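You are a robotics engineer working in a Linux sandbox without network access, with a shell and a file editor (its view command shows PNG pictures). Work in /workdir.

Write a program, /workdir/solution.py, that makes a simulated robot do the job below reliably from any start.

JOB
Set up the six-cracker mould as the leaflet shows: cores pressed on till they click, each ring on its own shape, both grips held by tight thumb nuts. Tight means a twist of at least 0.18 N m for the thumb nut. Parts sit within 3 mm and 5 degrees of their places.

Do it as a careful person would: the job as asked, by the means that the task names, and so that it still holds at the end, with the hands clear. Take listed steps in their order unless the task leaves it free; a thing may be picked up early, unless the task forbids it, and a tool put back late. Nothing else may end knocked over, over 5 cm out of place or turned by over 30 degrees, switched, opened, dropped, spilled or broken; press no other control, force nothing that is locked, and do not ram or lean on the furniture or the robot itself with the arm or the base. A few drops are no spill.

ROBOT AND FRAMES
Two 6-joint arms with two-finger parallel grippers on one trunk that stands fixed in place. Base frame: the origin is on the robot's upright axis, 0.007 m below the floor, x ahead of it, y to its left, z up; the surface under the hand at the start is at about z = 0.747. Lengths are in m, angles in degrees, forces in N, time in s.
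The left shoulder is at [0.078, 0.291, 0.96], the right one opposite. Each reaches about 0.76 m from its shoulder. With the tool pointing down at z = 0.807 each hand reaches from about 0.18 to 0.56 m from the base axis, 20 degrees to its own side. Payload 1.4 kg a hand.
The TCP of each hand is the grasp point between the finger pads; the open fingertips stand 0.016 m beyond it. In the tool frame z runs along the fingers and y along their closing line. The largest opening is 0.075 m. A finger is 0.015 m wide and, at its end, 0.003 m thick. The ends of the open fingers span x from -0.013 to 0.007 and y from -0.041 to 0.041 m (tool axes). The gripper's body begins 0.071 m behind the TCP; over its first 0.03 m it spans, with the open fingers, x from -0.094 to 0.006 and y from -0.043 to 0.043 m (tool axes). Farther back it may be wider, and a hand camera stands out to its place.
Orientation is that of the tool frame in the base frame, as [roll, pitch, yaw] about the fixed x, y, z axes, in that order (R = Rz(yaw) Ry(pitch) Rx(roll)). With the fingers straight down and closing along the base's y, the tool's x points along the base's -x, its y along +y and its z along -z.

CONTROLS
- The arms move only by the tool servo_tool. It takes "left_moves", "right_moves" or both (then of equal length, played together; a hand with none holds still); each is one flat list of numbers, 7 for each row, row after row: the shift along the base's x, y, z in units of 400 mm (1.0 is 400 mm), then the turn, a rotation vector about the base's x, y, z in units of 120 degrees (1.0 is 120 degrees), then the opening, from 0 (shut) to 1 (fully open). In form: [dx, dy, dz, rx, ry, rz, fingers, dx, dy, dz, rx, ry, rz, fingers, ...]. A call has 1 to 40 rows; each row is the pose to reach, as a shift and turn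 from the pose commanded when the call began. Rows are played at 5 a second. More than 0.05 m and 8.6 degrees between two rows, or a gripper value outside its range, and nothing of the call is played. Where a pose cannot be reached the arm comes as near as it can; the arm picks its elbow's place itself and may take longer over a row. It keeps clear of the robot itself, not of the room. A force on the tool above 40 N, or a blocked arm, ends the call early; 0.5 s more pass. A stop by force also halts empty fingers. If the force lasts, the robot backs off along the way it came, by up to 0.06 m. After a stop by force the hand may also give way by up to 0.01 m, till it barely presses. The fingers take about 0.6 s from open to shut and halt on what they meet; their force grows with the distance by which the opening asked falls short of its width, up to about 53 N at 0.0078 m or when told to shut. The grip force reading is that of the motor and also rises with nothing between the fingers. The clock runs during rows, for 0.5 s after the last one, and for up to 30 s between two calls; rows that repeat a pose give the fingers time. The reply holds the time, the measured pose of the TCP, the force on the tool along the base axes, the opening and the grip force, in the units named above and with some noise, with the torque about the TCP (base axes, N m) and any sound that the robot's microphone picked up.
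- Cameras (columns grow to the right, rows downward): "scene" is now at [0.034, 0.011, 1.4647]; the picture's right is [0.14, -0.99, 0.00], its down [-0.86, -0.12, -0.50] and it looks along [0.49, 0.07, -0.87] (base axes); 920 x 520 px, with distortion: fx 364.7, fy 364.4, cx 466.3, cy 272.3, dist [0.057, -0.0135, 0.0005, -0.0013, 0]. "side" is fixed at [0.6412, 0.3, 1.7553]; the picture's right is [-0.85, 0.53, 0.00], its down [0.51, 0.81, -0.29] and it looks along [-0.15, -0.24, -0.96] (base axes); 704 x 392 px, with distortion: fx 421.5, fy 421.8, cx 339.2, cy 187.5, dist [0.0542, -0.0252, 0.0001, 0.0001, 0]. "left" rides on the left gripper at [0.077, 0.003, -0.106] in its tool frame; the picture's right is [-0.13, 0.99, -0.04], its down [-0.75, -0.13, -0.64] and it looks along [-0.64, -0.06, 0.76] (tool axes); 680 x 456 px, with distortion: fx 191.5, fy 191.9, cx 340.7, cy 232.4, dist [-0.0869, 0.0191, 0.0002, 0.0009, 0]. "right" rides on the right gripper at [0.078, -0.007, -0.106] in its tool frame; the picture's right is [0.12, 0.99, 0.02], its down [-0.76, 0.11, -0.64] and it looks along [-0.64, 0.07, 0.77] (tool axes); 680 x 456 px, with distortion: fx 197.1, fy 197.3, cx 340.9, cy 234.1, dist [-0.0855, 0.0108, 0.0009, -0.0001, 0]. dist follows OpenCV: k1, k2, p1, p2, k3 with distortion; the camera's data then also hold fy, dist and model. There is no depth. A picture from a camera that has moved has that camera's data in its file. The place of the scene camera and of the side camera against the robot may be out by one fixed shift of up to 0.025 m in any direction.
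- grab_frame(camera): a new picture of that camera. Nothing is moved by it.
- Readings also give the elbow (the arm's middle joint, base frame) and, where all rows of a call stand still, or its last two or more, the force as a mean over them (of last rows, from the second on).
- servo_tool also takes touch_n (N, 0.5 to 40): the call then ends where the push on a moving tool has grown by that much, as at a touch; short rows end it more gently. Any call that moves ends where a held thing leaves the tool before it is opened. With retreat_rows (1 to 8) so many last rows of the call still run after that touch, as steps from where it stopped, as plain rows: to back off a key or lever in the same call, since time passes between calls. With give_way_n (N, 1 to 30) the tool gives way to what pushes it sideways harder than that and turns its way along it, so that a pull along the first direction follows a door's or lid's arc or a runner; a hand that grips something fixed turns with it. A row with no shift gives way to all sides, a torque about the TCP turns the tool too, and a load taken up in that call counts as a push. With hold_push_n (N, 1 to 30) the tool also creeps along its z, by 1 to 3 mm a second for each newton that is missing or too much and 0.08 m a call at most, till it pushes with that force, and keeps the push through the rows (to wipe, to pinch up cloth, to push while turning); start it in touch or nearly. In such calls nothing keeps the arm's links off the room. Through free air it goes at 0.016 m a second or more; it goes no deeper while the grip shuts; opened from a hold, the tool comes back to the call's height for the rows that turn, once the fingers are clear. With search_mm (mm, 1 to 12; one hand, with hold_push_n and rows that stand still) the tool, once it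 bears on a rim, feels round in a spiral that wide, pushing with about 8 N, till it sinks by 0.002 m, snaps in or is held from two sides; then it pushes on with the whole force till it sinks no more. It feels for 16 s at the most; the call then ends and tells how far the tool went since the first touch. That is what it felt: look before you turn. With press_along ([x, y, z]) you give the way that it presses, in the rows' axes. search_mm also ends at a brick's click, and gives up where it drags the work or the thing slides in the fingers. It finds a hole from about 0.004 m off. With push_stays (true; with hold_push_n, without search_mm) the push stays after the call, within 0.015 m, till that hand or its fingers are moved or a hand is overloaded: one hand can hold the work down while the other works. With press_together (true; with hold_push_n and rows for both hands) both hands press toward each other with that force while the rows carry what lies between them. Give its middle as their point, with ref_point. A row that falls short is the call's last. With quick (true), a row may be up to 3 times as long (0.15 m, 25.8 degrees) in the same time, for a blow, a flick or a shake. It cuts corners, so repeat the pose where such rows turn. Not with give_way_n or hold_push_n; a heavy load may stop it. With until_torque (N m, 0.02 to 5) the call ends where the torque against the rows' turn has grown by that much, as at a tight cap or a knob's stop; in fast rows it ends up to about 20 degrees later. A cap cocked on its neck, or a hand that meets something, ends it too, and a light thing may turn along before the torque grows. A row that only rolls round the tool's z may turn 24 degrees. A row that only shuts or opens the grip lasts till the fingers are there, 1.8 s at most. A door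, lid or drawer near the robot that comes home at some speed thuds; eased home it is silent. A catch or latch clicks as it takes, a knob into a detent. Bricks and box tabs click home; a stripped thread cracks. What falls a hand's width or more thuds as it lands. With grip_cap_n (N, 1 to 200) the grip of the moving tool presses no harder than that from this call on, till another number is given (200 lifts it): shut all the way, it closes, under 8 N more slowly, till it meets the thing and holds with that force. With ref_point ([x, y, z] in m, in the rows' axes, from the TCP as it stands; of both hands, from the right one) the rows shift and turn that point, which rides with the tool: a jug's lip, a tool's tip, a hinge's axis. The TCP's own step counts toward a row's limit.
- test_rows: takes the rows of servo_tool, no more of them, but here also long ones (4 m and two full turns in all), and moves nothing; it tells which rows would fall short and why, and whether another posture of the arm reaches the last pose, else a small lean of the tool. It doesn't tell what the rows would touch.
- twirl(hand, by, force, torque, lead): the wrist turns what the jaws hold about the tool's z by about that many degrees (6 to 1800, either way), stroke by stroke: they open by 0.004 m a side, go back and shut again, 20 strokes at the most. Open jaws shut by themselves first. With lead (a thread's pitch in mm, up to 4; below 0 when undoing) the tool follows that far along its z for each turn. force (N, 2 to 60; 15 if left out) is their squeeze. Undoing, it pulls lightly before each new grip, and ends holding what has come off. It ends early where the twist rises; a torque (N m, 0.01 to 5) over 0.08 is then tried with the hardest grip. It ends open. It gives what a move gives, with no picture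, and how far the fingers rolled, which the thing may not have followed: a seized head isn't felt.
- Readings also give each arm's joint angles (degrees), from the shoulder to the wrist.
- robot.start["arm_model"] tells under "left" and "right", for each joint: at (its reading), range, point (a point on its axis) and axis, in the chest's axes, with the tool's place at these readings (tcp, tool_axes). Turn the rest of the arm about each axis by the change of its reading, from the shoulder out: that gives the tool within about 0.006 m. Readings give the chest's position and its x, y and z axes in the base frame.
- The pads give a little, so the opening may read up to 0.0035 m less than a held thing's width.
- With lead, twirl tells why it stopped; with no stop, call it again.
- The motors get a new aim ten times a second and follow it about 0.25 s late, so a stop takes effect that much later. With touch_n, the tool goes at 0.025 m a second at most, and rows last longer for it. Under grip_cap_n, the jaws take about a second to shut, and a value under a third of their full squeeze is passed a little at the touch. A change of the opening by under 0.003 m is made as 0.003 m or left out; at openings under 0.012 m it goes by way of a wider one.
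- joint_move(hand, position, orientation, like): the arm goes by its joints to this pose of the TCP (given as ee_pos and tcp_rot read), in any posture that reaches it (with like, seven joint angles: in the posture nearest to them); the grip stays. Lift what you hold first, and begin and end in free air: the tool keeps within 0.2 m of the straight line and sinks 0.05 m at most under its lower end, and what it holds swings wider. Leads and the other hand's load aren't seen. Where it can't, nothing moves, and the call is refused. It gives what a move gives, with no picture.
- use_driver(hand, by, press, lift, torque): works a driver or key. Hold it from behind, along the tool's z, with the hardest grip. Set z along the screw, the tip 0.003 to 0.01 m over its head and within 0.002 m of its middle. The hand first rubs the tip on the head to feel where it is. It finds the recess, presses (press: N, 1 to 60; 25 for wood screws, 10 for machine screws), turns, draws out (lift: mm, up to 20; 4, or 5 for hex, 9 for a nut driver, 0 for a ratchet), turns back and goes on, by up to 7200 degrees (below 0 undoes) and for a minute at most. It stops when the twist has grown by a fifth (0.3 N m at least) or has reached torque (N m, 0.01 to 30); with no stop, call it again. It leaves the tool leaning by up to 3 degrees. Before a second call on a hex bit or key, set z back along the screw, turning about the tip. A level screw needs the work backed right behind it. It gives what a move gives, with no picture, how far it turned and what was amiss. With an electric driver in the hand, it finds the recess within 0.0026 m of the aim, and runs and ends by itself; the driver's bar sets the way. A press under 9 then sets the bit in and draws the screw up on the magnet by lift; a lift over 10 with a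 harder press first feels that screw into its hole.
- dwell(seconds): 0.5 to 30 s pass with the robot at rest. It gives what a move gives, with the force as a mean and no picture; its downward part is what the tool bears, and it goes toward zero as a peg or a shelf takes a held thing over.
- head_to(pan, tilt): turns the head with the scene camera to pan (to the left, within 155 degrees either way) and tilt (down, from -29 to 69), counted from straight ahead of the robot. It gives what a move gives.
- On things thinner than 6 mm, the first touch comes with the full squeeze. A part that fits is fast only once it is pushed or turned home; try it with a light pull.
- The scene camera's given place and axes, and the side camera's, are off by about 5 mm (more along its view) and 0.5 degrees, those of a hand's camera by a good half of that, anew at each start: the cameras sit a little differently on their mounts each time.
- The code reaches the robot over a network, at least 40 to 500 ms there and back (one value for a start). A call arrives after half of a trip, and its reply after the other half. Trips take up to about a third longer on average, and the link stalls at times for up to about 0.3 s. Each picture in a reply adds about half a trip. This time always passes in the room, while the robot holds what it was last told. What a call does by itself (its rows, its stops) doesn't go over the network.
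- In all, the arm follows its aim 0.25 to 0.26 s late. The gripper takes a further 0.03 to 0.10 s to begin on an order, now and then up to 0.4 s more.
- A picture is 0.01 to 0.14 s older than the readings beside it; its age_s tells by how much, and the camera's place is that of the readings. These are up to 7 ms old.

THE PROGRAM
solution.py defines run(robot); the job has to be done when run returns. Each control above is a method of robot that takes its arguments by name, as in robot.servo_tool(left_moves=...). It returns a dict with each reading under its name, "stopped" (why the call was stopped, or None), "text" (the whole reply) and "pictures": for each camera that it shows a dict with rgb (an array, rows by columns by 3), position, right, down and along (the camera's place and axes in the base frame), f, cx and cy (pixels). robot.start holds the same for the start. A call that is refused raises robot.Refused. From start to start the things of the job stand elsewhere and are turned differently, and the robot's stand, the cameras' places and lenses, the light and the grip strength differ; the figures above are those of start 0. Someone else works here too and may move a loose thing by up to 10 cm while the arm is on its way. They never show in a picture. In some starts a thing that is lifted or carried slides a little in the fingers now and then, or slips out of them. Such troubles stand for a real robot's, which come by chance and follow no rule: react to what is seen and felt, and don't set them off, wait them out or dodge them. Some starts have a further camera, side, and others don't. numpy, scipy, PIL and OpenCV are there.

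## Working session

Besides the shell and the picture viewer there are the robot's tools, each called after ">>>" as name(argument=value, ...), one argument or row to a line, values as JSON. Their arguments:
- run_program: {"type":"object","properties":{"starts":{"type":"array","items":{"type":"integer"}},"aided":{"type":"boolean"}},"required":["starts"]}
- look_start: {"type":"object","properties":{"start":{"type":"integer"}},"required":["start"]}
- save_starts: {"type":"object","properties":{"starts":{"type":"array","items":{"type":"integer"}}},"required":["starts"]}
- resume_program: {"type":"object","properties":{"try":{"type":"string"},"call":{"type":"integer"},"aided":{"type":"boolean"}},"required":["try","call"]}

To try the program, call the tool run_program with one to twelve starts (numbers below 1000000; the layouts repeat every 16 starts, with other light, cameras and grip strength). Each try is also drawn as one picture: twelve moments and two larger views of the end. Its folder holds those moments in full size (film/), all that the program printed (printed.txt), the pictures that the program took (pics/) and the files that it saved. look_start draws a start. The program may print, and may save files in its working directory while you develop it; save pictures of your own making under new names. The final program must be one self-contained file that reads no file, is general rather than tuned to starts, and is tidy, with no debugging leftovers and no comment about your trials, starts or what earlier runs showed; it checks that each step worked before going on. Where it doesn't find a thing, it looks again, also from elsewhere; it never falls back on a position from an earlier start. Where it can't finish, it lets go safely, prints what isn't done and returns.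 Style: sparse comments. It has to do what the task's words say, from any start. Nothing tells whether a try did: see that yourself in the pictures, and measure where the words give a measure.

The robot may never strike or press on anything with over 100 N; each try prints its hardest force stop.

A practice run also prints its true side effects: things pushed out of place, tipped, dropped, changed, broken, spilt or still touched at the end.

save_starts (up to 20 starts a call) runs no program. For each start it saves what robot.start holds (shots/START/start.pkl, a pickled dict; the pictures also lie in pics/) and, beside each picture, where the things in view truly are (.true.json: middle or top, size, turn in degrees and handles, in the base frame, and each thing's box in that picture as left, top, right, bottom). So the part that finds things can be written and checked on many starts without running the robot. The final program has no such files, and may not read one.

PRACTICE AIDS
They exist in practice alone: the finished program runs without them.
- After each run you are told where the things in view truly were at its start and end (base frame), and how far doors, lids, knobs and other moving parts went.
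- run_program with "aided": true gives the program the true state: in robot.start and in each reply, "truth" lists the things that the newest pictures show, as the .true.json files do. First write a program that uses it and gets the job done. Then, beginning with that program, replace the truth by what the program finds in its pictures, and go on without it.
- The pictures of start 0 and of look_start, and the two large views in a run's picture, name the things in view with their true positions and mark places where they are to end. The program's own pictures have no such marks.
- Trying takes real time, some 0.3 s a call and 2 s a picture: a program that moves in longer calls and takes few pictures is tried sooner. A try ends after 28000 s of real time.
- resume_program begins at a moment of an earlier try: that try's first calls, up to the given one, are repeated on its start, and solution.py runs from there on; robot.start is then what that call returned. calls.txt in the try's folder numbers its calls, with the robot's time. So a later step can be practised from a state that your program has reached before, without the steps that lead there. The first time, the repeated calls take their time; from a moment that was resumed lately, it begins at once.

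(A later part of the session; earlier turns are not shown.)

```bash
cd /workdir && cat dev/src/i_handling.py
```

```text
# ---------------------------------------------------------------- handling the parts

class Worker(Cell):
    """The single operations of the job. Each checks its result and raises Trouble if it failed."""

    def regrasp(self, move):
        """The planned grasp adapted to where the part is now seen, and the opening for it."""
        poses = grasps(move.part, move.part.T, move.lean)[0]
        costs, openings = Room(self.bench, move.part).rate(move.arm, poses, 2 * move.part.half_width)
        turns = abs(wrap(np.array([azimuth_of(T) for T in poses]) - azimuth_of(move.pick)))
        costs = np.where(turns < rad(50), costs + 3 * turns, np.inf)
        if costs.min() == np.inf:
            raise Trouble(f"there is no room to take a {move.part.kind}")
        return poses[costs.argmin()], openings[costs.argmin()]

    def take(self, move):
        arm, part = move.arm, move.part
        arm.opening = FULL_GAP
        self.approach(arm, move.pick, 0.04, rad(3.5))
        first = arm.look()
        self.bench.align(first, part.middle)
        self.locate(part, [first], 0.007)
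        T, opening = self.regrasp(move)
        for tolerance in (0.003, 0.004, 0.005):
            arm.opening, middle = opening, part.middle
            arm.land(T, 0.04, free=True)
            self.locate(part, [first, arm.look()], 0.003)
            T = shifted(T, part.middle - middle)
            miss = apply(arm.tool, PINCH) - apply(T, PINCH)
            note('  landed', mm(miss @ rot_z(azimuth_of(T))), 'opening', mm(opening))  # dev
            if norm(miss) < tolerance:
                break
            arm.rise(0.03)
        else:
            raise Trouble(f"the hand does not get to a {part.kind}")
        hold = pose((inv(arm.tool) @ part.T)[:3, 3] * [1, 0, 1], (inv(T) @ part.T)[:3, :3])
        arm.fingers(0)
        if not arm.grips(part):
            raise Trouble(f"the fingers did not close on a {part.kind}")
        arm.held, arm.hold = part, hold
        arm.rise(0.04)
        self.check_hold(arm, arm.look(), 0.002, 0.0015)

    def check_hold(self, arm, view, level_sigma, height_sigma):
        """Fits the held part anew, for it may have slid in the fingers."""
        part = arm.held
        if not arm.grips(part):
            raise Trouble(f"a {part.kind} slipped out of the fingers")
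        sigma = [level_sigma, 0.0003, height_sigma, 0.005, 0.04, 0.01]
        fit = Fit([view], part.shape, view.tool @ arm.hold, sigma, reaches=(8, 5, 3, 2), axes=rot_z(azimuth_of(view.tool)))
        snap(view, [(part.shape, fit.T)], f'held {fit.merit:.2f} {fit.count}')  # dev
        d = difference(fit.T, view.tool @ arm.hold).reshape(2, 3) @ rot_z(azimuth_of(view.tool)); note('  held', mm(d[0]), deg(d[1]).round(1), 'merit %.2f' % fit.merit, 'gap', mm(arm.gap - 2 * part.half_width))  # dev
        if part.kind == "nut":
            arm.hold = inv(view.tool) @ find_bore(view, part, view.tool @ arm.hold)[0]
        elif fit.merit > 0.3:
            arm.hold = inv(view.tool) @ fit.T

    def let_go(self, arm):
        """Takes the load off the arm, opens as far as there is room and lifts the hand away."""
        part, arm.held = arm.held, None
        arm.relax()
        arm.fingers(Room(self.bench, part).rate(arm, shifted(arm.tool, 0.004 * UP), arm.gap + 0.001)[1])
        arm.rise(0.035)

    def set_down(self, arm, place):
        part = arm.held
        self.approach(arm, place, 0.04)
        self.check_hold(arm, arm.look(), 0.001, 0.002)
        T = shifted(place, (self.bench.board[2, 3] - 0.003 - apply(place @ arm.hold, part.bulk)[:, 2].min()) * UP)
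        arm.land(T, 0.04)
        arm.bear(arm.solve(T), 1.5)
        note('  set down', mm(difference(arm.tool, T)[:3]), 'tilt %.0f' % deg(tilt_of(part.T)))  # dev
        self.let_go(arm)
        part.settle(self.bench.board[2, 3])

    def plate_seen(self, view):
        """The plate's pose as it appears to a hand, with that arm's errors in it."""
        fit = self.bench.fit_plate(view, [0.004, 0.004, 0.004, 0.008, 0.008, 0.015], (12, 8, 5, 3, 2))
        if fit.count < 25 or fit.found < 0.3:
            raise Trouble("the hand does not find the plate")
        return fit.T

    def sight_seat(self, arm, seat):
        """The plate, the held part's offset from its seat, and the direction from that part to the camera."""
        view = arm.look()
        self.check_hold(arm, view, 0.0007, 0.002)
        plate, middle = self.plate_seen(view), (view.tool @ arm.hold)[:3, 3]
        return plate, middle - (plate @ seat.place)[:3, 3], (view.eye - middle) / norm(view.eye - middle)

    def insert(self, move):
        """Brings the held part onto its pin, pad or stud, and returns the joint angles at which it is home.

        One camera tells poorly how far off a small part is held. One that misses rests at a known height, which tells it."""
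        arm, part, seat = move.arm, move.part, move.seat
        self.approach(arm, move.place, seat.clear + 0.03)
        arm.land(shifted(move.place, (seat.clear + 0.01) * UP), 0.02, free=True)
        plate = self.sight_seat(arm, seat)[0]
        note('  plate seen', mm(difference(plate @ seat.place, self.bench.plate @ seat.place)))  # dev
        T, drift, doubt, arm.sounds = move.place, np.zeros(3), 12.0 * seat.small, []
        for step in seat.tries:
            T = seat.hand_for(plate, T, arm.hold)
            aside = step * heading(azimuth_of(T))
            home = shifted(T, aside - drift)
            arm.land(shifted(home, (seat.entry - 0.003) * UP), seat.clear - seat.entry + 0.022)
            arm.bear(arm.solve(home), 3)
            seen, off, sight = self.sight_seat(arm, seat)
            moved = ((seen - plate) @ seat.place)[:3, 3] * [1, 1, 0]
            axes = rot_z(azimuth_of(T)); note('  peck', self.robot.n, part.kind, mm(off @ axes), 'aimed', mm(step), 'drift', mm(drift @ axes)[:2], 'moved', mm(moved @ axes)[:2], 'motor', mm(difference(arm.tool, home)[:3] @ axes))  # dev
            plate, drift = shifted(plate, moved), drift + 0.4 * np.clip(off + moved - aside, -0.003, 0.003) * [1, 1, 0]
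            height = seat.clear - 0.006
            while not seat.small and seat.sunk < off[2] < height:
                arm.wiggle(shifted(home, off[2] * UP), 3)
                arm.bear(arm.solve(home), 3)
                height, off = off[2] - 0.001, self.sight_seat(arm, seat)[1]
                note('  wiggle', self.robot.n, part.kind, mm(off @ axes))  # dev
            if off[2] < seat.sunk and norm(off[:2]) < 0.006 and (not seat.small or norm(np.cross(off - 0.001 * UP, sight)) < 0.003):
                seat.part, part.seat, part.failures = part, seat, 0
                return arm.solve(home)
            if abs(seat.entry - off[2]) < 0.0035:
                gain = doubt * sight[2] / (doubt * sight[2] ** 2 + 1)
                arm.hold, doubt = shifted(arm.hold, gain * (seat.entry - off[2]) * sight @ T[:3, :3]), doubt * (1 - gain * sight[2]) / 2
            arm.rise(max(seat.entry - off[2], 0) + 0.008)
        raise Trouble(f"the {seat} does not go on")

    def press(self, arm, seat, home):
        for force in (13, 20, 26, 31, 35):
            if arm.sounds or arm.bear(home, force, may_stop=True)["stopped"]:
                break
            note('  press', force, arm.sounds, self.robot.last[arm.name + '_contact_force'], mm(difference(arm.tool, arm.true_pose(home))[:3]))  # dev
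        seat.done = any("snap" in sound or "click" in sound for sound in arm.sounds)
        arm.bear(home, 0)

    def press_again(self, seat):
        """Takes hold of a part that is not quite home and presses it once more."""
        part = seat.part
        move = Planner(self.bench, self.hands, part).to_seat([seat])
        if move.cost == np.inf:
            raise Trouble(f"the {seat} is out of reach")
        arm = move.arm
        arm.opening = self.regrasp(move)[1]
        self.approach(arm, move.place, 0.035)
        T = self.plate_seen(arm.look()) @ inv(self.bench.plate) @ move.place
        arm.land(T)
        arm.fingers(0)
        home, arm.hold, arm.sounds = arm.solve(T), inv(T) @ part.T, []
        if arm.grips(part) and part.kind == "core":
            self.press(arm, seat, home)
            low = arm.tool[2, 3]
            arm.bear(home, -4)
            seat.done |= arm.tool[2, 3] < low + 0.004
            arm.bear(home, 3)
        elif arm.grips(part):
            arm.wiggle(T, 3)
            arm.bear(home, 8)
        self.let_go(arm)
        self.confirm(arm, seat)

    def confirm(self, arm, seat):
        """Looks whether a part that the hand has left sits as it should."""
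        part, view = seat.part, arm.look()
        part.T, place = self.bench.plate @ seat.place, self.plate_seen(view) @ seat.place
        shape = [part.body.filled()] if part.body.wall else part.shape
        fit = Fit([view], shape, place, [0.0007, 0.0007, 0.003, 0.04, 0.04, 0.03], self.bench.solids(part), (6, 4, 2))
        off = inv(place) @ fit.T
        snap(view, [(shape, fit.T)], f'seated {fit.merit:.2f}')  # dev
        note('  confirm', self.robot.n, seat, mm(off[:3, 3]), 'tilt %.1f merit %.2f' % (deg(tilt_of(off)), fit.merit))  # dev
        if fit.merit < 0.18 and not seat.done:
            seat.vacate()
            raise Trouble(f"the {seat} has left its place")
        if not seat.small:
            seat.done = off[2, 3] < seat.sunk and tilt_of(off) < rad(4.5)
        if not seat.done and part.kind != "nut":
            raise Trouble(f"the {seat} is not home")

    def put_in(self, move):
        arm, seat = move.arm, move.seat
        home = self.insert(move)
        if seat.kind == "core":
            self.press(arm, seat, home)
        self.let_go(arm)
        self.confirm(arm, seat)

    def tighten(self, seat):
        """Runs a nut down its stud, stroke by stroke, and twists it tight."""
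        nut = seat.part
        pinch = seat.place[:3, 3] + nut.pinch + (0.002 - self.bench.k * NUT_TRAVEL) * UP
        arm, lean, azimuths = Planner(self.bench, self.hands, nut).stroke(apply(self.bench.plate, pinch))
        note('tighten', seat, arm.name, deg(lean).round(), deg(azimuths[[0, -1]]).round())  # dev
        opening = arm.opening = 2 * nut.half_width + 0.014
        self.approach(arm, hand_pose(apply(self.bench.plate, pinch), azimuths[0], lean), 0.035)
        point = apply(self.plate_seen(arm.look()), pinch)
        arm.land(hand_pose(point, azimuths[0], lean))
        turned_by, idle_twists = 0.0, [0.08]
        for _ in range(60):
            arm.fingers(0, 40)
            note('  grip', self.robot.n, mm(apply(arm.tool, PINCH) - point), mm(arm.gap), 'twist', arm.twist)  # dev
            if not arm.grips(nut):
                break
            stopped = servo({arm: arm.tracing(hand_pose(point, azimuths, lean), 2)}, may_stop=True, until_torque=0.21)["stopped"]
            turned_by += wrap(azimuths[0] - azimuth_of(arm.tool))
            note('  stroke', self.robot.n, deg(turned_by).round(), mm(apply(arm.tool, PINCH) - point), 'twist', arm.twist, (stopped or '')[:18])  # dev
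            if stopped or arm.twist > np.median(idle_twists) + 0.12:
                seat.done = self.twist_tight(arm, point, lean, azimuths, opening, np.median(idle_twists))
            else:
                idle_twists.append(arm.twist)
            if seat.done or turned_by > rad(9 * 360):
                break
            self.swing_back(arm, point, lean, azimuths[0], opening)
        self.let_go(arm)
        self.confirm(arm, seat)
        if not seat.done:
            raise Trouble(f"the {seat} does not get tight")

    def swing_back(self, arm, point, lean, azimuth, opening):
        """Opens, and turns the hand about a nut to a new azimuth."""
        arm.relax(opening)
        turn = wrap(azimuth - azimuth_of(arm.tool))
        shares = np.linspace(0, 1, int(abs(turn) / rad(7)) + 3)
        heights = 0.005 * np.minimum(3 * np.sin(np.pi * shares), 1)[:, None]
        servo({arm: arm.tracing(hand_pose(point + heights * UP, azimuth + (shares - 1) * turn, lean))})
        for _ in range(3):
            short = point[2] - apply(arm.tool, PINCH)[2]
            if abs(short) > 0.0025:
                servo({arm: [arm.above(arm.aim, short)] * 2})

    def twist_tight(self, arm, point, lean, azimuths, opening, idle_twist):
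        """Turns on in small steps until the twist is well over the one asked for; tells whether it got there."""
        start = min(azimuths.mean() + rad(25), azimuths[0])
        self.swing_back(arm, point, lean, start, opening)
        arm.fingers(0)
        twists = [0.0]
        for azimuth in np.arange(start, max(start - rad(70), azimuths[-1]), -rad(3)):
            servo({arm: arm.tracing(hand_pose(point, azimuth - rad([0, 3]), lean))})
            twists.append(arm.twist - max(idle_twist, 0.08))
            if np.mean(twists[-2:]) > FIRM_TWIST or (len(twists) > 6 and max(twists[-3:]) < 0.06):
                break
        note('  twists', np.array(twists), idle_twist, arm.sounds)  # dev
        return np.mean(twists[-2:]) > FIRM_TWIST

    def slide_plate(self, distance):
        """Both hands pinch the plate's near dowels, or the grips on them, and lead it away from the robot by a distance."""
        bench, way = self.bench, heading(yaw_of(self.bench.plate))
        if len(self.hands) < 2:
            raise Trouble("the plate is out of one hand's reach")
        holds, room = {}, Room(bench)
        for arm, seat in zip(self.hands, bench.steps[2]):
            height, width = (0.008, 0.036) if seat.part else (0.005, 0.006)
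            poses = bench.plate @ hand_pose(bench.k * np.array([-DOWEL_X, -arm.side * STUD_Y, height]), 0, LEANS)
            costs, openings = room.rate(arm, poses, bench.k * width)
            costs[arm.spare(shifted(poses, (distance + 0.015) * way)) < 0] += 10
            best = (costs + lean_cost(LEANS - rad(25))).argmin()
            if costs[best] == np.inf:
                raise Trouble("there is no room to take the plate")
            arm.opening = openings[best]
            self.approach(arm, poses[best], 0.035, alone=False)
            holds[arm] = self.plate_seen(arm.look()) @ inv(bench.plate) @ poses[best]
            arm.land(holds[arm])
            arm.fingers(0)
            note('slide', mm(distance), arm.name, deg(LEANS[best]).round(), mm(arm.gap), 'board', mm(bench.board[:2, 3]))  # dev
            if abs(arm.gap + 0.001 - bench.k * width) > 0.003:
                raise Trouble("the fingers did not close on the plate")
        told = np.zeros(2)
        for _ in range(4):
            short = distance - np.array([(arm.tool - T)[:3, 3] @ way for arm, T in holds.items()])
            note('  short', mm(short), 'told', mm(told))  # dev
            if abs(short).max() < 0.004:
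                break
            goal = np.clip(told + short + 0.003 * np.sign(short), distance - 0.035, distance + 0.035)
            steps, told = np.linspace(told, goal, int(abs(short).max() / 0.004) + 3).T, goal
            servo({arm: [arm.leading(T, s, distance, way) for s in own] for (arm, T), own in zip(holds.items(), steps)})
        servo({arm: np.linspace(arm.aim, arm.q, 4) for arm in holds})
        bench.move_plate(shifted(bench.plate, np.mean([(arm.tool - T)[:3, 3] for arm, T in holds.items()], 0)))
        for arm in holds:
            self.let_go(arm)

    def fetch(self, ring):
        """Draws a ring that is too far to be taken nearer by its wall."""
        arm = min(self.hands, key=lambda hand: hand.distance(ring.middle))
        arm.opening = FULL_GAP
        self.approach(arm, Planner(self.bench, self.hands, ring).by_wall(arm)[0], 0, rad(6))
        self.locate(ring, [arm.look()], 0.015)
        poses = Planner(self.bench, self.hands, ring).by_wall(arm)
        arm.opening = ring.body.wall + 2 * PLAY[0]
        self.approach(arm, poses[0], 0, rad(3.5))
        arm.land(poses[0], 0.025)
        note('  at wall', mm(difference(arm.tool, poses[0])[:3])); snap(arm.look(), [(ring.shape, ring.T)], 'wall')  # dev
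        arm.fingers(0, 20)
        note('  wall gap', mm(arm.gap)); snap(arm.look(), [(ring.shape, ring.T)], 'wall')  # dev
        ring.verified = False
        if arm.gap < 0.0004:
            raise Trouble(f"the fingers missed the wall of a {ring.kind} ring")
        servo({arm: arm.tracing(poses)})
        ring.T = shifted(ring.T, (poses[-1] - poses[0])[:3, 3] * [1, 1, 0])
        note('  wall drawn', mm(difference(arm.tool, poses[-1])[:3]), mm(arm.gap)); snap(arm.look(), [(ring.shape, ring.T)], 'wall')  # dev
        arm.fingers(ring.body.wall + 2 * PLAY[0])
        arm.rise(0.035)

    def recover(self):
        """Puts down what a hand still holds and lifts the hands off the work."""
        for arm in self.arms:
            arm.read(self.robot.dwell(seconds=0.5))
            part = arm.held
            if part and not part.seat and arm.grips(part):
                arm.relax()
                arm.rise(0.03)
                place = Planner(self.bench, self.hands, part).put_aside(arm)
                if place is not None:
                    self.set_down(arm, place)
            if self.bench and arm.tool[2, 3] < self.bench.plate[2, 3] + 0.05:
                self.let_go(arm)
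            arm.held = None
```

```bash
cd /workdir && cat dev/src/h_cell.py dev/src/g_plan.py
```

```text
# ---------------------------------------------------------------- looking and getting about

# Reach, bearing off the plate, height, azimuth, lean and roll of the views in which a hand gets to know its errors.
CALIBRATION_VIEWS = [
    (0.50, 0, 0.15, 0, 35, 0), (0.58, 0, 0.12, 0, 45, 0), (0.50, 18, 0.11, -50, 30, 20), (0.44, 12, 0.10, -30, 15, 0),
    (0.38, 25, 0.10, -45, 5, 0), (0.36, 0, 0.17, 0, 35, 0), (0.42, -12, 0.10, 30, 15, 0), (0.50, -14, 0.11, 45, 30, -20),
    (0.53, 0, 0.09, 0, 20, 25), (0.44, 0, 0.08, 0, 0, 0), (0.38, -10, 0.08, 75, -5, 0), (0.52, 5, 0.08, -10, 15, -25)]
WORK_HEIGHT = 0.775
CUBE = np.array(list(itertools.product((-1, 1), repeat=3)))


class Cell:
    """The robot at the bench: what it sees and how it gets about."""

    def __init__(self, robot):
        self.robot, self.arms = robot, [Arm(robot, "left"), Arm(robot, "right")]
        self.palette, self.head_error = Palette(), np.eye(4)
        self.bench, self.hands, self.centre = None, [], np.array([0.6, 0, WORK_HEIGHT])
        self.setbacks, self.whim = 0, np.random.default_rng(0)

    def route(self, arm, goal):
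        """Swings to these joint angles, lifted at the shoulder as little as clears everything."""
        ways = [np.array([arm.q, goal]) - [0, lift, 0, 0, 0, 0] for lift in rad([0, 2, 4, 7, 10, 14, 19, 25])]
        blocked = [0]
        if self.bench and arm in self.hands:
            room, points = Room(self.bench, arm.held), hand_points(arm, max(arm.gap, arm.opening))
            if arm.held:
                load = apply(arm.hold, np.vstack([arm.held.bulk * [share, share, 1] for share in (0.2, 0.6, 1)]))
                points = np.vstack([points, np.pad(load, ((0, 0), (0, 2)))])
            qs = np.array([np.linspace(*way, 30) for way in ways])
            clearance = room.clearance(forward(arm.side, qs + arm.joint_error(goal, 0)), points + [0, 0, 0, 0.018, 0.012])
            blocked = (clearance < 0).sum(1) + (body_clearance(arm.side, qs, max(arm.gap, arm.opening)) < 0.004).sum(1)
        way = ways[np.argmin(blocked)]
        arm.swing(*(way if way is not ways[0] else []), goal)

    def park(self, arm):
        outward = np.clip(rad(30) - arm.side * arm.bearing(self.centre), 0, rad(50))
        q = np.r_[-outward, rad([-15, 90, 65, 0, 0])]
        if abs(arm.q - q).max() > rad(4):
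            self.route(arm, q)

    def approach(self, arm, T, height=0.0, lift=0.0, alone=True):
        """Brings the hand to some height over a pose, and higher still by a lift at the shoulder."""
        for other in self.arms:
            if alone and other is not arm:
                self.park(other)
        self.route(arm, arm.above(arm.solve(T), height) - [0, lift, 0, 0, 0, 0])

    def overview(self):
        for arm in self.arms:
            self.park(arm)
        picture = self.robot.grab_frame(camera="scene")["pictures"]["scene"]
        view = View(picture, self.head_error @ camera_pose(picture), self.palette)
        view.hide(TRUNK_CORNER * CUBE[1::2], 2)
        for arm in self.arms:
            tool, _, joints = chain(arm.side, arm.q)
            joints = [arm.root - 0.03 * UP, *joints[1:5], apply(tool, PALM.mean(0))]
            for ends in zip(joints, joints[1:]):
                view.hide(np.vstack([end + 0.042 * CUBE for end in ends]), 2)
        return view

    def face_plate(self):
        for pan in (None, 0, 35, -35):
            if pan is not None:
                self.robot.head_to(pan=pan, tilt=50)
            view = self.overview()
            fit = find_plate(view, WORK_HEIGHT, 1, 0.15)
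            if fit:
                self.centre = view.on_level(view.project(fit.T[:3, 3]), WORK_HEIGHT)[0]
                self.robot.head_to(pan=float(deg(angle_of(self.centre))), tilt=55)
                return
        raise Trouble("the plate is not to be seen")

    def tour(self, arm):
        """Pictures of the plate from many postures."""
        shots = []
        for reach, off, height, azimuth, lean, roll in CALIBRATION_VIEWS:
            bearing = arm.bearing(self.centre) - arm.side * rad(off)
            place = (arm.root + min(reach, arm.distance(self.centre) - 0.02) * heading(bearing)) * [1, 1, 0]
            T = hand_pose(place + (WORK_HEIGHT + height) * UP, bearing - arm.side * rad(azimuth), rad(lean), arm.side * rad(roll))
            if arm.spare(T, FULL_GAP) > rad(1):
                self.approach(arm, T)
                shots.append(arm.shoot())
        return shots

    def get_bearings(self):
        """Calibrates the arms and the cameras on the plate and finds the parts."""
        self.face_plate()
        self.hands = [arm for arm in self.arms if arm.distance(self.centre) < 0.8]
        shots, sightings, tips, plate = {arm: self.tour(arm) for arm in self.hands}, [], {}, None
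        for arm in self.hands:
            views = [arm.view(*shot) for shot in shots[arm]]
            pixels = find_finger_tips(views, arm.gap)
            if pixels is not None:
                tips[arm] = (views[0], arm.gap, pixels)
            for shot, view in zip(shots[arm], views):
                fit = find_plate(view, WORK_HEIGHT, 1, 1)
                if fit:
                    sightings.append(Sighting(arm, shot, view, Fit([view], pad_tops(1), fit.T, [1] * 6, reaches=(2, 2))))
                    plate = fit.T
            note('calibration', arm.name, len(views), sum(s.arm is arm for s in sightings), arm in tips)  # dev
            if sum(s.arm is arm for s in sightings) < 5:
                raise Trouble(f"the {arm.name} hand does not find the plate")
        bench = Bench(*calibrate(sightings, tips, plate))
        view = self.overview()
        fit = find_plate(view, bench.plate[2, 3], bench.k, 0.15)
        if not fit:
            raise Trouble("the plate is not to be seen")
        level = pose(fit.T[:3, 3], rot_z(yaw_of(fit.T)))
        error = bench.plate @ inv(Fit([view], pad_tops(bench.k), level, [0.03] * 3 + [1e-4, 1e-4, 0.1], reaches=(2, 2)).T)
        self.head_error, view.T = error @ self.head_error, error @ view.T
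        for _ in range(2):
            bench.learn_colours([view])
            bench.find_board(view)
            bench.parts = []
            bench.survey(view)
        for arm in self.hands:
            bench.learn_colours([arm.view(*shot) for shot in shots[arm]])
        bench.map_clutter(view)
        self.bench = bench

    def survey(self):
        view = self.overview()
        self.bench.track_plate(view)
        self.bench.fit_board(view)
        self.bench.survey(view)
        snap(view, [(p.shape, p.T) for p in self.bench.loose], 'survey', 200)  # dev
        audit(self)  # dev

    def look_at(self, arm, point, side=None, height=0.055):
        """A picture of a point from near by: low down, and from along the line of this azimuth if one is given."""
        beyond, lean, azimuth = (a.ravel() for a in np.meshgrid((0, 0.025, 0.05), LEANS[::2], AZIMUTHS))
        poses = hand_pose(point + height * UP + beyond[:, None] * rot_z(azimuth)[..., 0], azimuth, lean)
        costs = Room(self.bench).rate(arm, poses, FULL_GAP)[0] + 3 * (arm.spare(poses, FULL_GAP) < rad(5)) + 20 * beyond
        costs += lean_cost(lean - rad(15)) - 0.3 * np.cos(azimuth - arm.bearing(point)) + 0.5 * self.setbacks * self.whim.random(costs.shape)
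        if side is not None:
            costs += 6 * np.sin(azimuth - side) ** 2
        if costs.min() == np.inf:
            raise Trouble("a place cannot be looked at")
        arm.opening = FULL_GAP
        self.approach(arm, poses[costs.argmin()])
        return arm.look()

    def nearest_hand(self, point):
        return min(self.hands, key=lambda arm: abs(arm.distance(point) - 0.4))

    def sweep(self):
        """The hands look over the board for what the head does not find."""
        bench = self.bench
        for y, x in itertools.product((0.7, 0, -0.7), (-0.7, 0.3)):
            if any(bench.missing(kind) for kind in COUNTS):
                point = apply(bench.board, [*bench.board_half * (x, y), 0])
                arm = self.nearest_hand(point)
                point += (np.clip(arm.distance(point), 0.24, 0.58) - arm.distance(point)) * heading(arm.bearing(point))
                view = self.look_at(arm, point, height=0.14)
                bench.add_missing(view, 0.1, 0.55)
                snap(view, [(p.shape, p.T) for p in bench.loose], 'sweep', 220)  # dev
        bench.search_afield |= any(bench.missing(kind) for kind in COUNTS)

    def locate(self, part, views, radius):
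        """Fits a loose part to a hand's pictures of it."""
        fit = self.bench.match(views, part, views[0].project(part.middle), radius)
        for view in views: snap(view, [(part.shape, fit.T if fit else part.T)], f'{part.kind} {fit.merit if fit else 0:.2f}')  # dev
        if not fit or fit.merit < 0.26:
            self.bench.parts.remove(part)
            self.bench.phantoms.append(part.middle)
            raise Trouble(f"a {part.kind} is not where it was seen")
        note('  locate', part.kind, mm(fit.T[:3, 3] - part.middle), 'tilt %.0f merit %.2f' % (deg(tilt_of(fit.T)), fit.merit))  # dev
        part.T, part.verified = fit.T, True

    def inspect(self, core):
        """Tells from two sides whether a core stands or lies, and at which end its hole is."""
        arm = self.nearest_hand(core.middle)
        views = [self.look_at(arm, core.middle, angle_of(core.T[:, 2]) + np.pi / 2 if core.lying else arm.bearing(core.middle) + np.pi / 4)]
        self.bench.align(views[0], core.middle)
        views.append(self.look_at(arm, core.middle, azimuth_of(arm.tool) + np.pi / 2))
        self.locate(core, views, 0.008)
        if hole_darkness(views[0], core)[1] < 0.65 > hole_darkness(views[1], core)[1] and core.lying:
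            views = [self.look_at(arm, core.middle, angle_of(core.T[:, 2]), 0.04), *views]
            self.locate(core, views, 0.003)
        end, squareness, darkness = max((hole_darkness(view, core) for view in views), key=lambda found: found[1])
        note('  hole', arm.name, 'lying' if core.lying else 'standing', 'cos %.2f dark %.2f' % (squareness, darkness))  # dev
        if (darkness > 0.25) == (end > 0):
            core.T = core.T @ pose(R=rot_x(np.pi))
        core.inspected = True


# ---------------------------------------------------------------- choosing grasps and places

LEANS = rad(np.arange(0, 51, 5))
AZIMUTHS = rad(np.arange(0, 360, 15))
PLAY = np.array([0.010, 0.0065, 0.004])
Move = namedtuple("Move", "cost arm part lean pick place seat", defaults=[None] * 6)
NO_MOVE = Move(np.inf)


def cheapest(moves):
    return min(moves, key=lambda move: move.cost, default=NO_MOVE)


def hand_points(arm, opening):
    """Points on the hand, each with the room it needs below and beside it."""
    rows = []
    for back in (0, 0.004, 0.008, 0.013, 0.019, 0.027, 0.037, 0.047, 0.057, 0.064, 0.069, 0.071, 0.082):
        rear, outer = -np.interp(back, (0, 0.057, 0.066, 0.071), (0.004, 0.057, 0.073, 0.095)), opening / 2 + 0.003 + 0.26 * back
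        for x, y in ((0.007, opening / 2), (rear, opening / 2), (0.007, outer), (rear / 2, outer), (rear, outer)):
            rows += [(x, side * y, 0.015 - back, 0.05 * back, 0.07 * back) for side in (-1, 1)]
    rows += [(x, y, -0.071, 0.005, 0.008) for x in (-0.094, -0.07, 0.006) for y in np.linspace(-0.043, 0.043, 5)]
    rows += [(x, y, -0.1, 0.005, 0.008) for x in (-0.094, 0.006) for y in (-0.043, 0, 0.043)]
    for lens in (arm.mount[:3, 3], (0.075, 0, -0.114)):
        rows += [(*lens, 0.015, 0.011), (*lens, 0.008, 0.018)]
    return np.array(rows + [(*-TOOL, 0.055, 0.045)])


def tip_drop(lean):
    """How far the finger tips reach below the pinch."""
    return 0.007 * np.cos(lean) + 0.006 * abs(np.sin(lean))


class Room:
    """For any point over the bench, how far it is sideways from the nearest thing that reaches its height."""

    def __init__(self, bench, but=None):
        heights = bench.relief(but)
        self.corner, self.levels = bench.corner, np.unique(heights[::2, ::2])
        cells = [cv2.distanceTransform((heights <= z).astype(np.uint8), cv2.DIST_L2, 5) for z in (0, *self.levels)]
        self.fields = (np.minimum(cells, 200) - 0.5) * MAP_CELL

    def free(self, X, below=0.0):
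        i, j = np.moveaxis(np.clip((X - self.corner)[..., :2] / MAP_CELL + 0.5, 0, MAP_SIZE - 1).astype(int), -1, 0)
        return self.fields[np.searchsorted(self.levels, X[..., 2] - below), i, j]

    def clearance(self, T, points):
        return (self.free(apply(T, points[:, :3]), points[:, 3]) - points[:, 4]).min(-1)

    def rate(self, arm, T, width):
        """The cost of each hand pose round something of this width, infinite where it won't do, and the opening to use."""
        openings = np.clip(width + 2 * PLAY, 0, FULL_GAP)
        costs, reached = np.full(T.shape[:-2] + PLAY.shape, np.inf), arm.spare(T) > rad(1.5)
        for i, opening in enumerate(openings):
            room, spare = np.minimum(self.clearance(T[reached], hand_points(arm, opening)), PLAY[i]), arm.spare(T[reached], opening)
            cost = 3 * (1 - room / PLAY[0]) ** 4 + 2 * np.maximum(1 - spare / rad(14), 0) ** 2
            costs[..., i][reached] = np.where((room > 0) & (spare > rad(1.5)), cost, np.inf)
        return costs.min(-1), openings[costs.argmin(-1)]


def lean_cost(lean):
    return ((lean - rad(20)) / rad(30)) ** 2


def vagueness(arm, lean, T):
    """A hand that leans far sees poorly what it holds, and a stretched arm comes to rest far off its aim."""
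    return 1.5 * max((lean - rad(35)) / rad(7), 0) ** 2 + 4 * max(1 - arm.spare(T) / rad(8), 0)


def grasps(part, T, leans):
    """Hand poses, by lean and azimuth, that take a part at pose T. A lying one is first taken towards its lower end."""
    leans = np.reshape(leans, (-1, 1))
    if abs(T[2, 2]) >= 0.5:
        level = T if T[2, 2] > 0 else T @ pose(R=rot_x(np.pi))
        return level @ hand_pose(part.pinch, part.azimuths, leans)
    lift = np.maximum(tip_drop(leans) + 0.0012 - part.half_width, 0)[..., None]
    return hand_pose(T[:3, 3] + 0.002 * T[:3, 2] + lift * UP, angle_of(T[:, 2]) + np.array([np.pi, 0]), leans)


class Planner:
    """The ways to move one part, as things lie now."""

    def __init__(self, bench, hands, part):
        self.bench, self.hands, self.part, self.room = bench, hands, part, Room(bench, part)
        xs, ys = (np.arange(-half + 0.024, half - 0.02, 0.016) for half in bench.board_half)
        spots = apply(bench.board, list(itertools.product(xs, ys, [0])))
        around = np.minimum(self.room.free(spots + 0.003 * UP), bench.inset(spots)) - part.half_width
        good = (around > 0.011) & ~bench.in_lane(spots, part) & (norm((spots - part.middle)[:, :2], axis=1) > 0.02 * (part.failures > 0))
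        self.spots = spots[good]
        self.spot_costs = 2 * np.maximum(1 - around[good] / 0.045, 0) ** 2 + norm(self.spots - part.middle, axis=1)
        self.whim = np.random.default_rng(part.failures)

    def rate(self, arm, T):
        """After failures some chance enters, so that another way gets tried."""
        costs = self.room.rate(arm, T, 2 * self.part.half_width)[0]
        return costs + 0.5 * min(self.part.failures, 3) * self.whim.random(costs.shape)

    def best_by_lean(self, arm, T, leans):
        poses = grasps(self.part, T, leans)
        ahead = poses[..., 1, 1] * np.cos(arm.bearing(T[:3, 3])) - poses[..., 0, 1] * np.sin(arm.bearing(T[:3, 3]))
        costs = self.rate(arm, poses) + 0.3 * (1 - ahead)
        return costs.min(1), poses[np.arange(len(poses)), costs.argmin(1)]

    def seatings(self, seats):
        """For each arm and lean, the best way into one of the seats, as yet without a pick."""
        for arm in self.hands:
            ways = [(*self.best_by_lean(arm, self.bench.plate @ seat.place, LEANS), seat) for seat in seats]
            for i, lean in enumerate(LEANS):
                move = cheapest(Move(costs[i] + lean_cost(lean) + vagueness(arm, lean, places[i]), arm, self.part, lean, None, places[i], seat)
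                                for costs, places, seat in ways)
                if move.cost < np.inf:
                    yield move

    def to_seat(self, seats):
        moves = []
        for move in self.seatings(seats):
            (cost,), (pick,) = self.best_by_lean(move.arm, self.part.T, move.lean)
            moves.append(move._replace(cost=move.cost + cost, pick=pick))
        return cheapest(moves)

    def spot_poses(self, lean, lying):
        height = max(tip_drop(lean) + 0.0012, self.part.half_width) if lying else self.part.half_height + self.part.pinch[2]
        return hand_pose(self.spots[:, None] + height * UP, AZIMUTHS, lean)

    def handiness(self, seats):
        """For each spot and azimuth, the cost of bringing the upright part from there into a seat."""
        seatings = sorted(self.seatings(seats), key=lambda move: move.cost)
        takers = [move for arm in self.hands for move in [m for m in seatings if m.arm is arm][:2]]
        takers = takers or [Move(0, arm, lean=rad(40)) for arm in self.hands]
        costs = np.min([move.cost + self.rate(move.arm, self.spot_poses(move.lean, False)) for move in takers], 0)
        return np.min([np.roll(costs, int(round(a / AZIMUTHS[1])), 1) for a in self.part.azimuths], 0)

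    def best_spot(self, arm, lean, lying, later=0):
        poses = self.spot_poses(lean, lying)
        costs = self.rate(arm, poses) + later + self.spot_costs[:, None]
        if self.part.kind == "grip":
            axis = self.spots[:, None, None] + np.linspace(-0.055, 0.055, 7)[:, None] * [[heading(a)] for a in AZIMUTHS]
            costs[np.minimum(self.room.free(axis + 0.003 * UP), self.bench.inset(axis)).min(-1) < 0.024] = np.inf
        return (costs.min(), poses.reshape(-1, 4, 4)[costs.argmin()]) if costs.size else (np.inf, None)

    def to_spot(self, seats):
        """A move to a free spot on the board that leaves the part upright, or a step nearer to that."""
        later = np.minimum(self.handiness(seats), 8)
        if self.part.lying:
            return cheapest(move for arm in self.hands for move in self.uprightings(arm, later))
        moves = []
        for arm in self.hands:
            leans = LEANS[[0, 2, 4, 6, 8, 9, 10]] if self.part.upright else rad([45, 50])
            for lean, cost, pick in zip(leans, *self.best_by_lean(arm, self.part.T, leans)):
                if cost < np.inf:
                    more, place = self.best_spot(arm, lean, False, later) if self.part.upright else self.best_spot(arm, rad(-25), True)
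                    moves.append(Move(cost + more + lean_cost(lean), arm, self.part, lean, pick, place))
        return cheapest(moves)

    def put_aside(self, arm):
        """Where to put down a part that is in the hand, so that it stands if that can be had."""
        axis = arm.hold[:3, 2]
        lean = np.arctan2(-axis[0], -axis[2])
        lying = not rad(-35) < lean < rad(55)
        cost, place = self.best_spot(arm, np.clip(wrap(lean + np.pi / 2, np.pi) if lying else lean, rad(-35), rad(50)), lying)
        return place if cost < np.inf else None

    def by_wall(self, arm):
        """Hand poses that pinch the near wall of a ring, one finger over the other, and draw it to a free spot."""
        ring = self.part
        lanes = np.linspace(ring.middle - 0.006 * UP, self.spots + 0.004 * UP, 20)[3:]
        costs = self.spot_costs + 40 * np.maximum(norm((self.spots - arm.root)[:, :2], axis=1) - 0.57, 0)
        costs += 300 * np.maximum(ring.half_width + 0.006 - self.room.free(lanes + 0.005 * UP).min(0), 0)
        normals = [n for n in ring.body.normals @ ring.T[:3, :3].T if n @ heading(arm.bearing(ring.middle)) < -0.7]
        ways = list(itertools.product(normals, rad([0, 10, -10, 20, -20]), rad(np.arange(20, 66, 5)), rad([5, 15, 25]), rad([90, -90])))
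        if not ways or not costs.size:
            raise Trouble(f"there is no room for a {ring.kind} ring")
        normal, turn, lean, last_lean, roll = map(np.array, zip(*ways))
        middles = np.linspace(ring.middle, self.spots[costs.argmin()] + ring.half_height * UP, 22)
        middles[:, 2] += 0.003 + 0.007 * np.sin(np.linspace(0, np.pi, len(middles)))
        tips = middles[:, None] + (ring.half_width - 0.001) * normal
        poses = hand_pose(tips, angle_of(-normal.T) + turn, np.linspace(lean, last_lean, len(tips)), roll) @ pose([0, 0, -0.007])
        costs = self.room.rate(arm, poses[::3], ring.body.wall)[0].max(0) + 3 * lean + last_lean + 3 * abs(turn)
        if costs.min() == np.inf:
            raise Trouble(f"a {ring.kind} ring is out of reach")
        i = costs.argmin(); note('wall', ring.kind, arm.name, 'distance %.3f' % arm.distance(ring.middle), deg([turn[i], lean[i], last_lean[i], roll[i]]).round(), 'cost %.1f' % costs[i], mm(middles[-1]))  # dev
        return poses[:, (costs + 0.3 * ring.failures * self.whim.random(costs.shape)).argmin()]

    def stroke(self, point):
        """The arm, lean and run of azimuths that turn a nut at this point farthest clockwise in one grip."""
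        ways = []
        for arm, lean in itertools.product(self.hands, LEANS):
            azimuths = arm.bearing(point) + rad(np.arange(77, -78, -7))
            costs = self.room.rate(arm, hand_pose(point, azimuths, lean), 2 * self.part.half_width)[0]
            for limit in (0.15, 0.5, 1.2):
                for first, last in np.nonzero(np.diff(np.r_[False, costs < limit, False]))[0].reshape(-1, 2):
                    worth = np.log(last - first) - limit - abs(lean - rad(15)) + 0.2 * self.part.failures * self.whim.random()
                    ways += [(worth, arm, lean, azimuths[first:last])] * int(last - first > 6)
        if not ways:
            raise Trouble("there is no room to turn a nut")
        return max(ways, key=lambda way: way[0])[1:]

    def uprightings(self, arm, later):
        """The hand swings a lying part most of the way up and it rocks the rest; failing that, it is first turned round."""
        leans = np.arange(-40, 56, 5)
        picks = grasps(self.part, self.part.T, rad(leans))
        stand = functools.cache(lambda lean: self.best_spot(arm, rad(lean), False, later))
        steep = functools.cache(lambda: np.min([self.rate(hand, self.spot_poses(rad(45), True)) for hand in self.hands], 0))
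        for (i, flipped), cost in np.ndenumerate(self.rate(arm, picks)):
            if cost == np.inf:
                continue
            move = Move(cost, arm, self.part, rad(leans[i]), picks[i, flipped])
            for rest in (0, 5, 10, 15, 20):
                lean = leans[i] + (90 - rest) * (1 if flipped else -1)
                if -40 <= lean <= 50:
                    yield move._replace(cost=cost + stand(lean)[0] + (rest / 14) ** 2, place=stand(lean)[1])
            if leans[i] in (-20, 0, 15, 30):
                more, place = self.best_spot(arm, move.lean, True, np.roll(steep(), flipped * len(AZIMUTHS) // 2, 1))
                yield move._replace(cost=5 + later.min(initial=8) + cost + more + lean_cost(move.lean) / 4, place=place)
```

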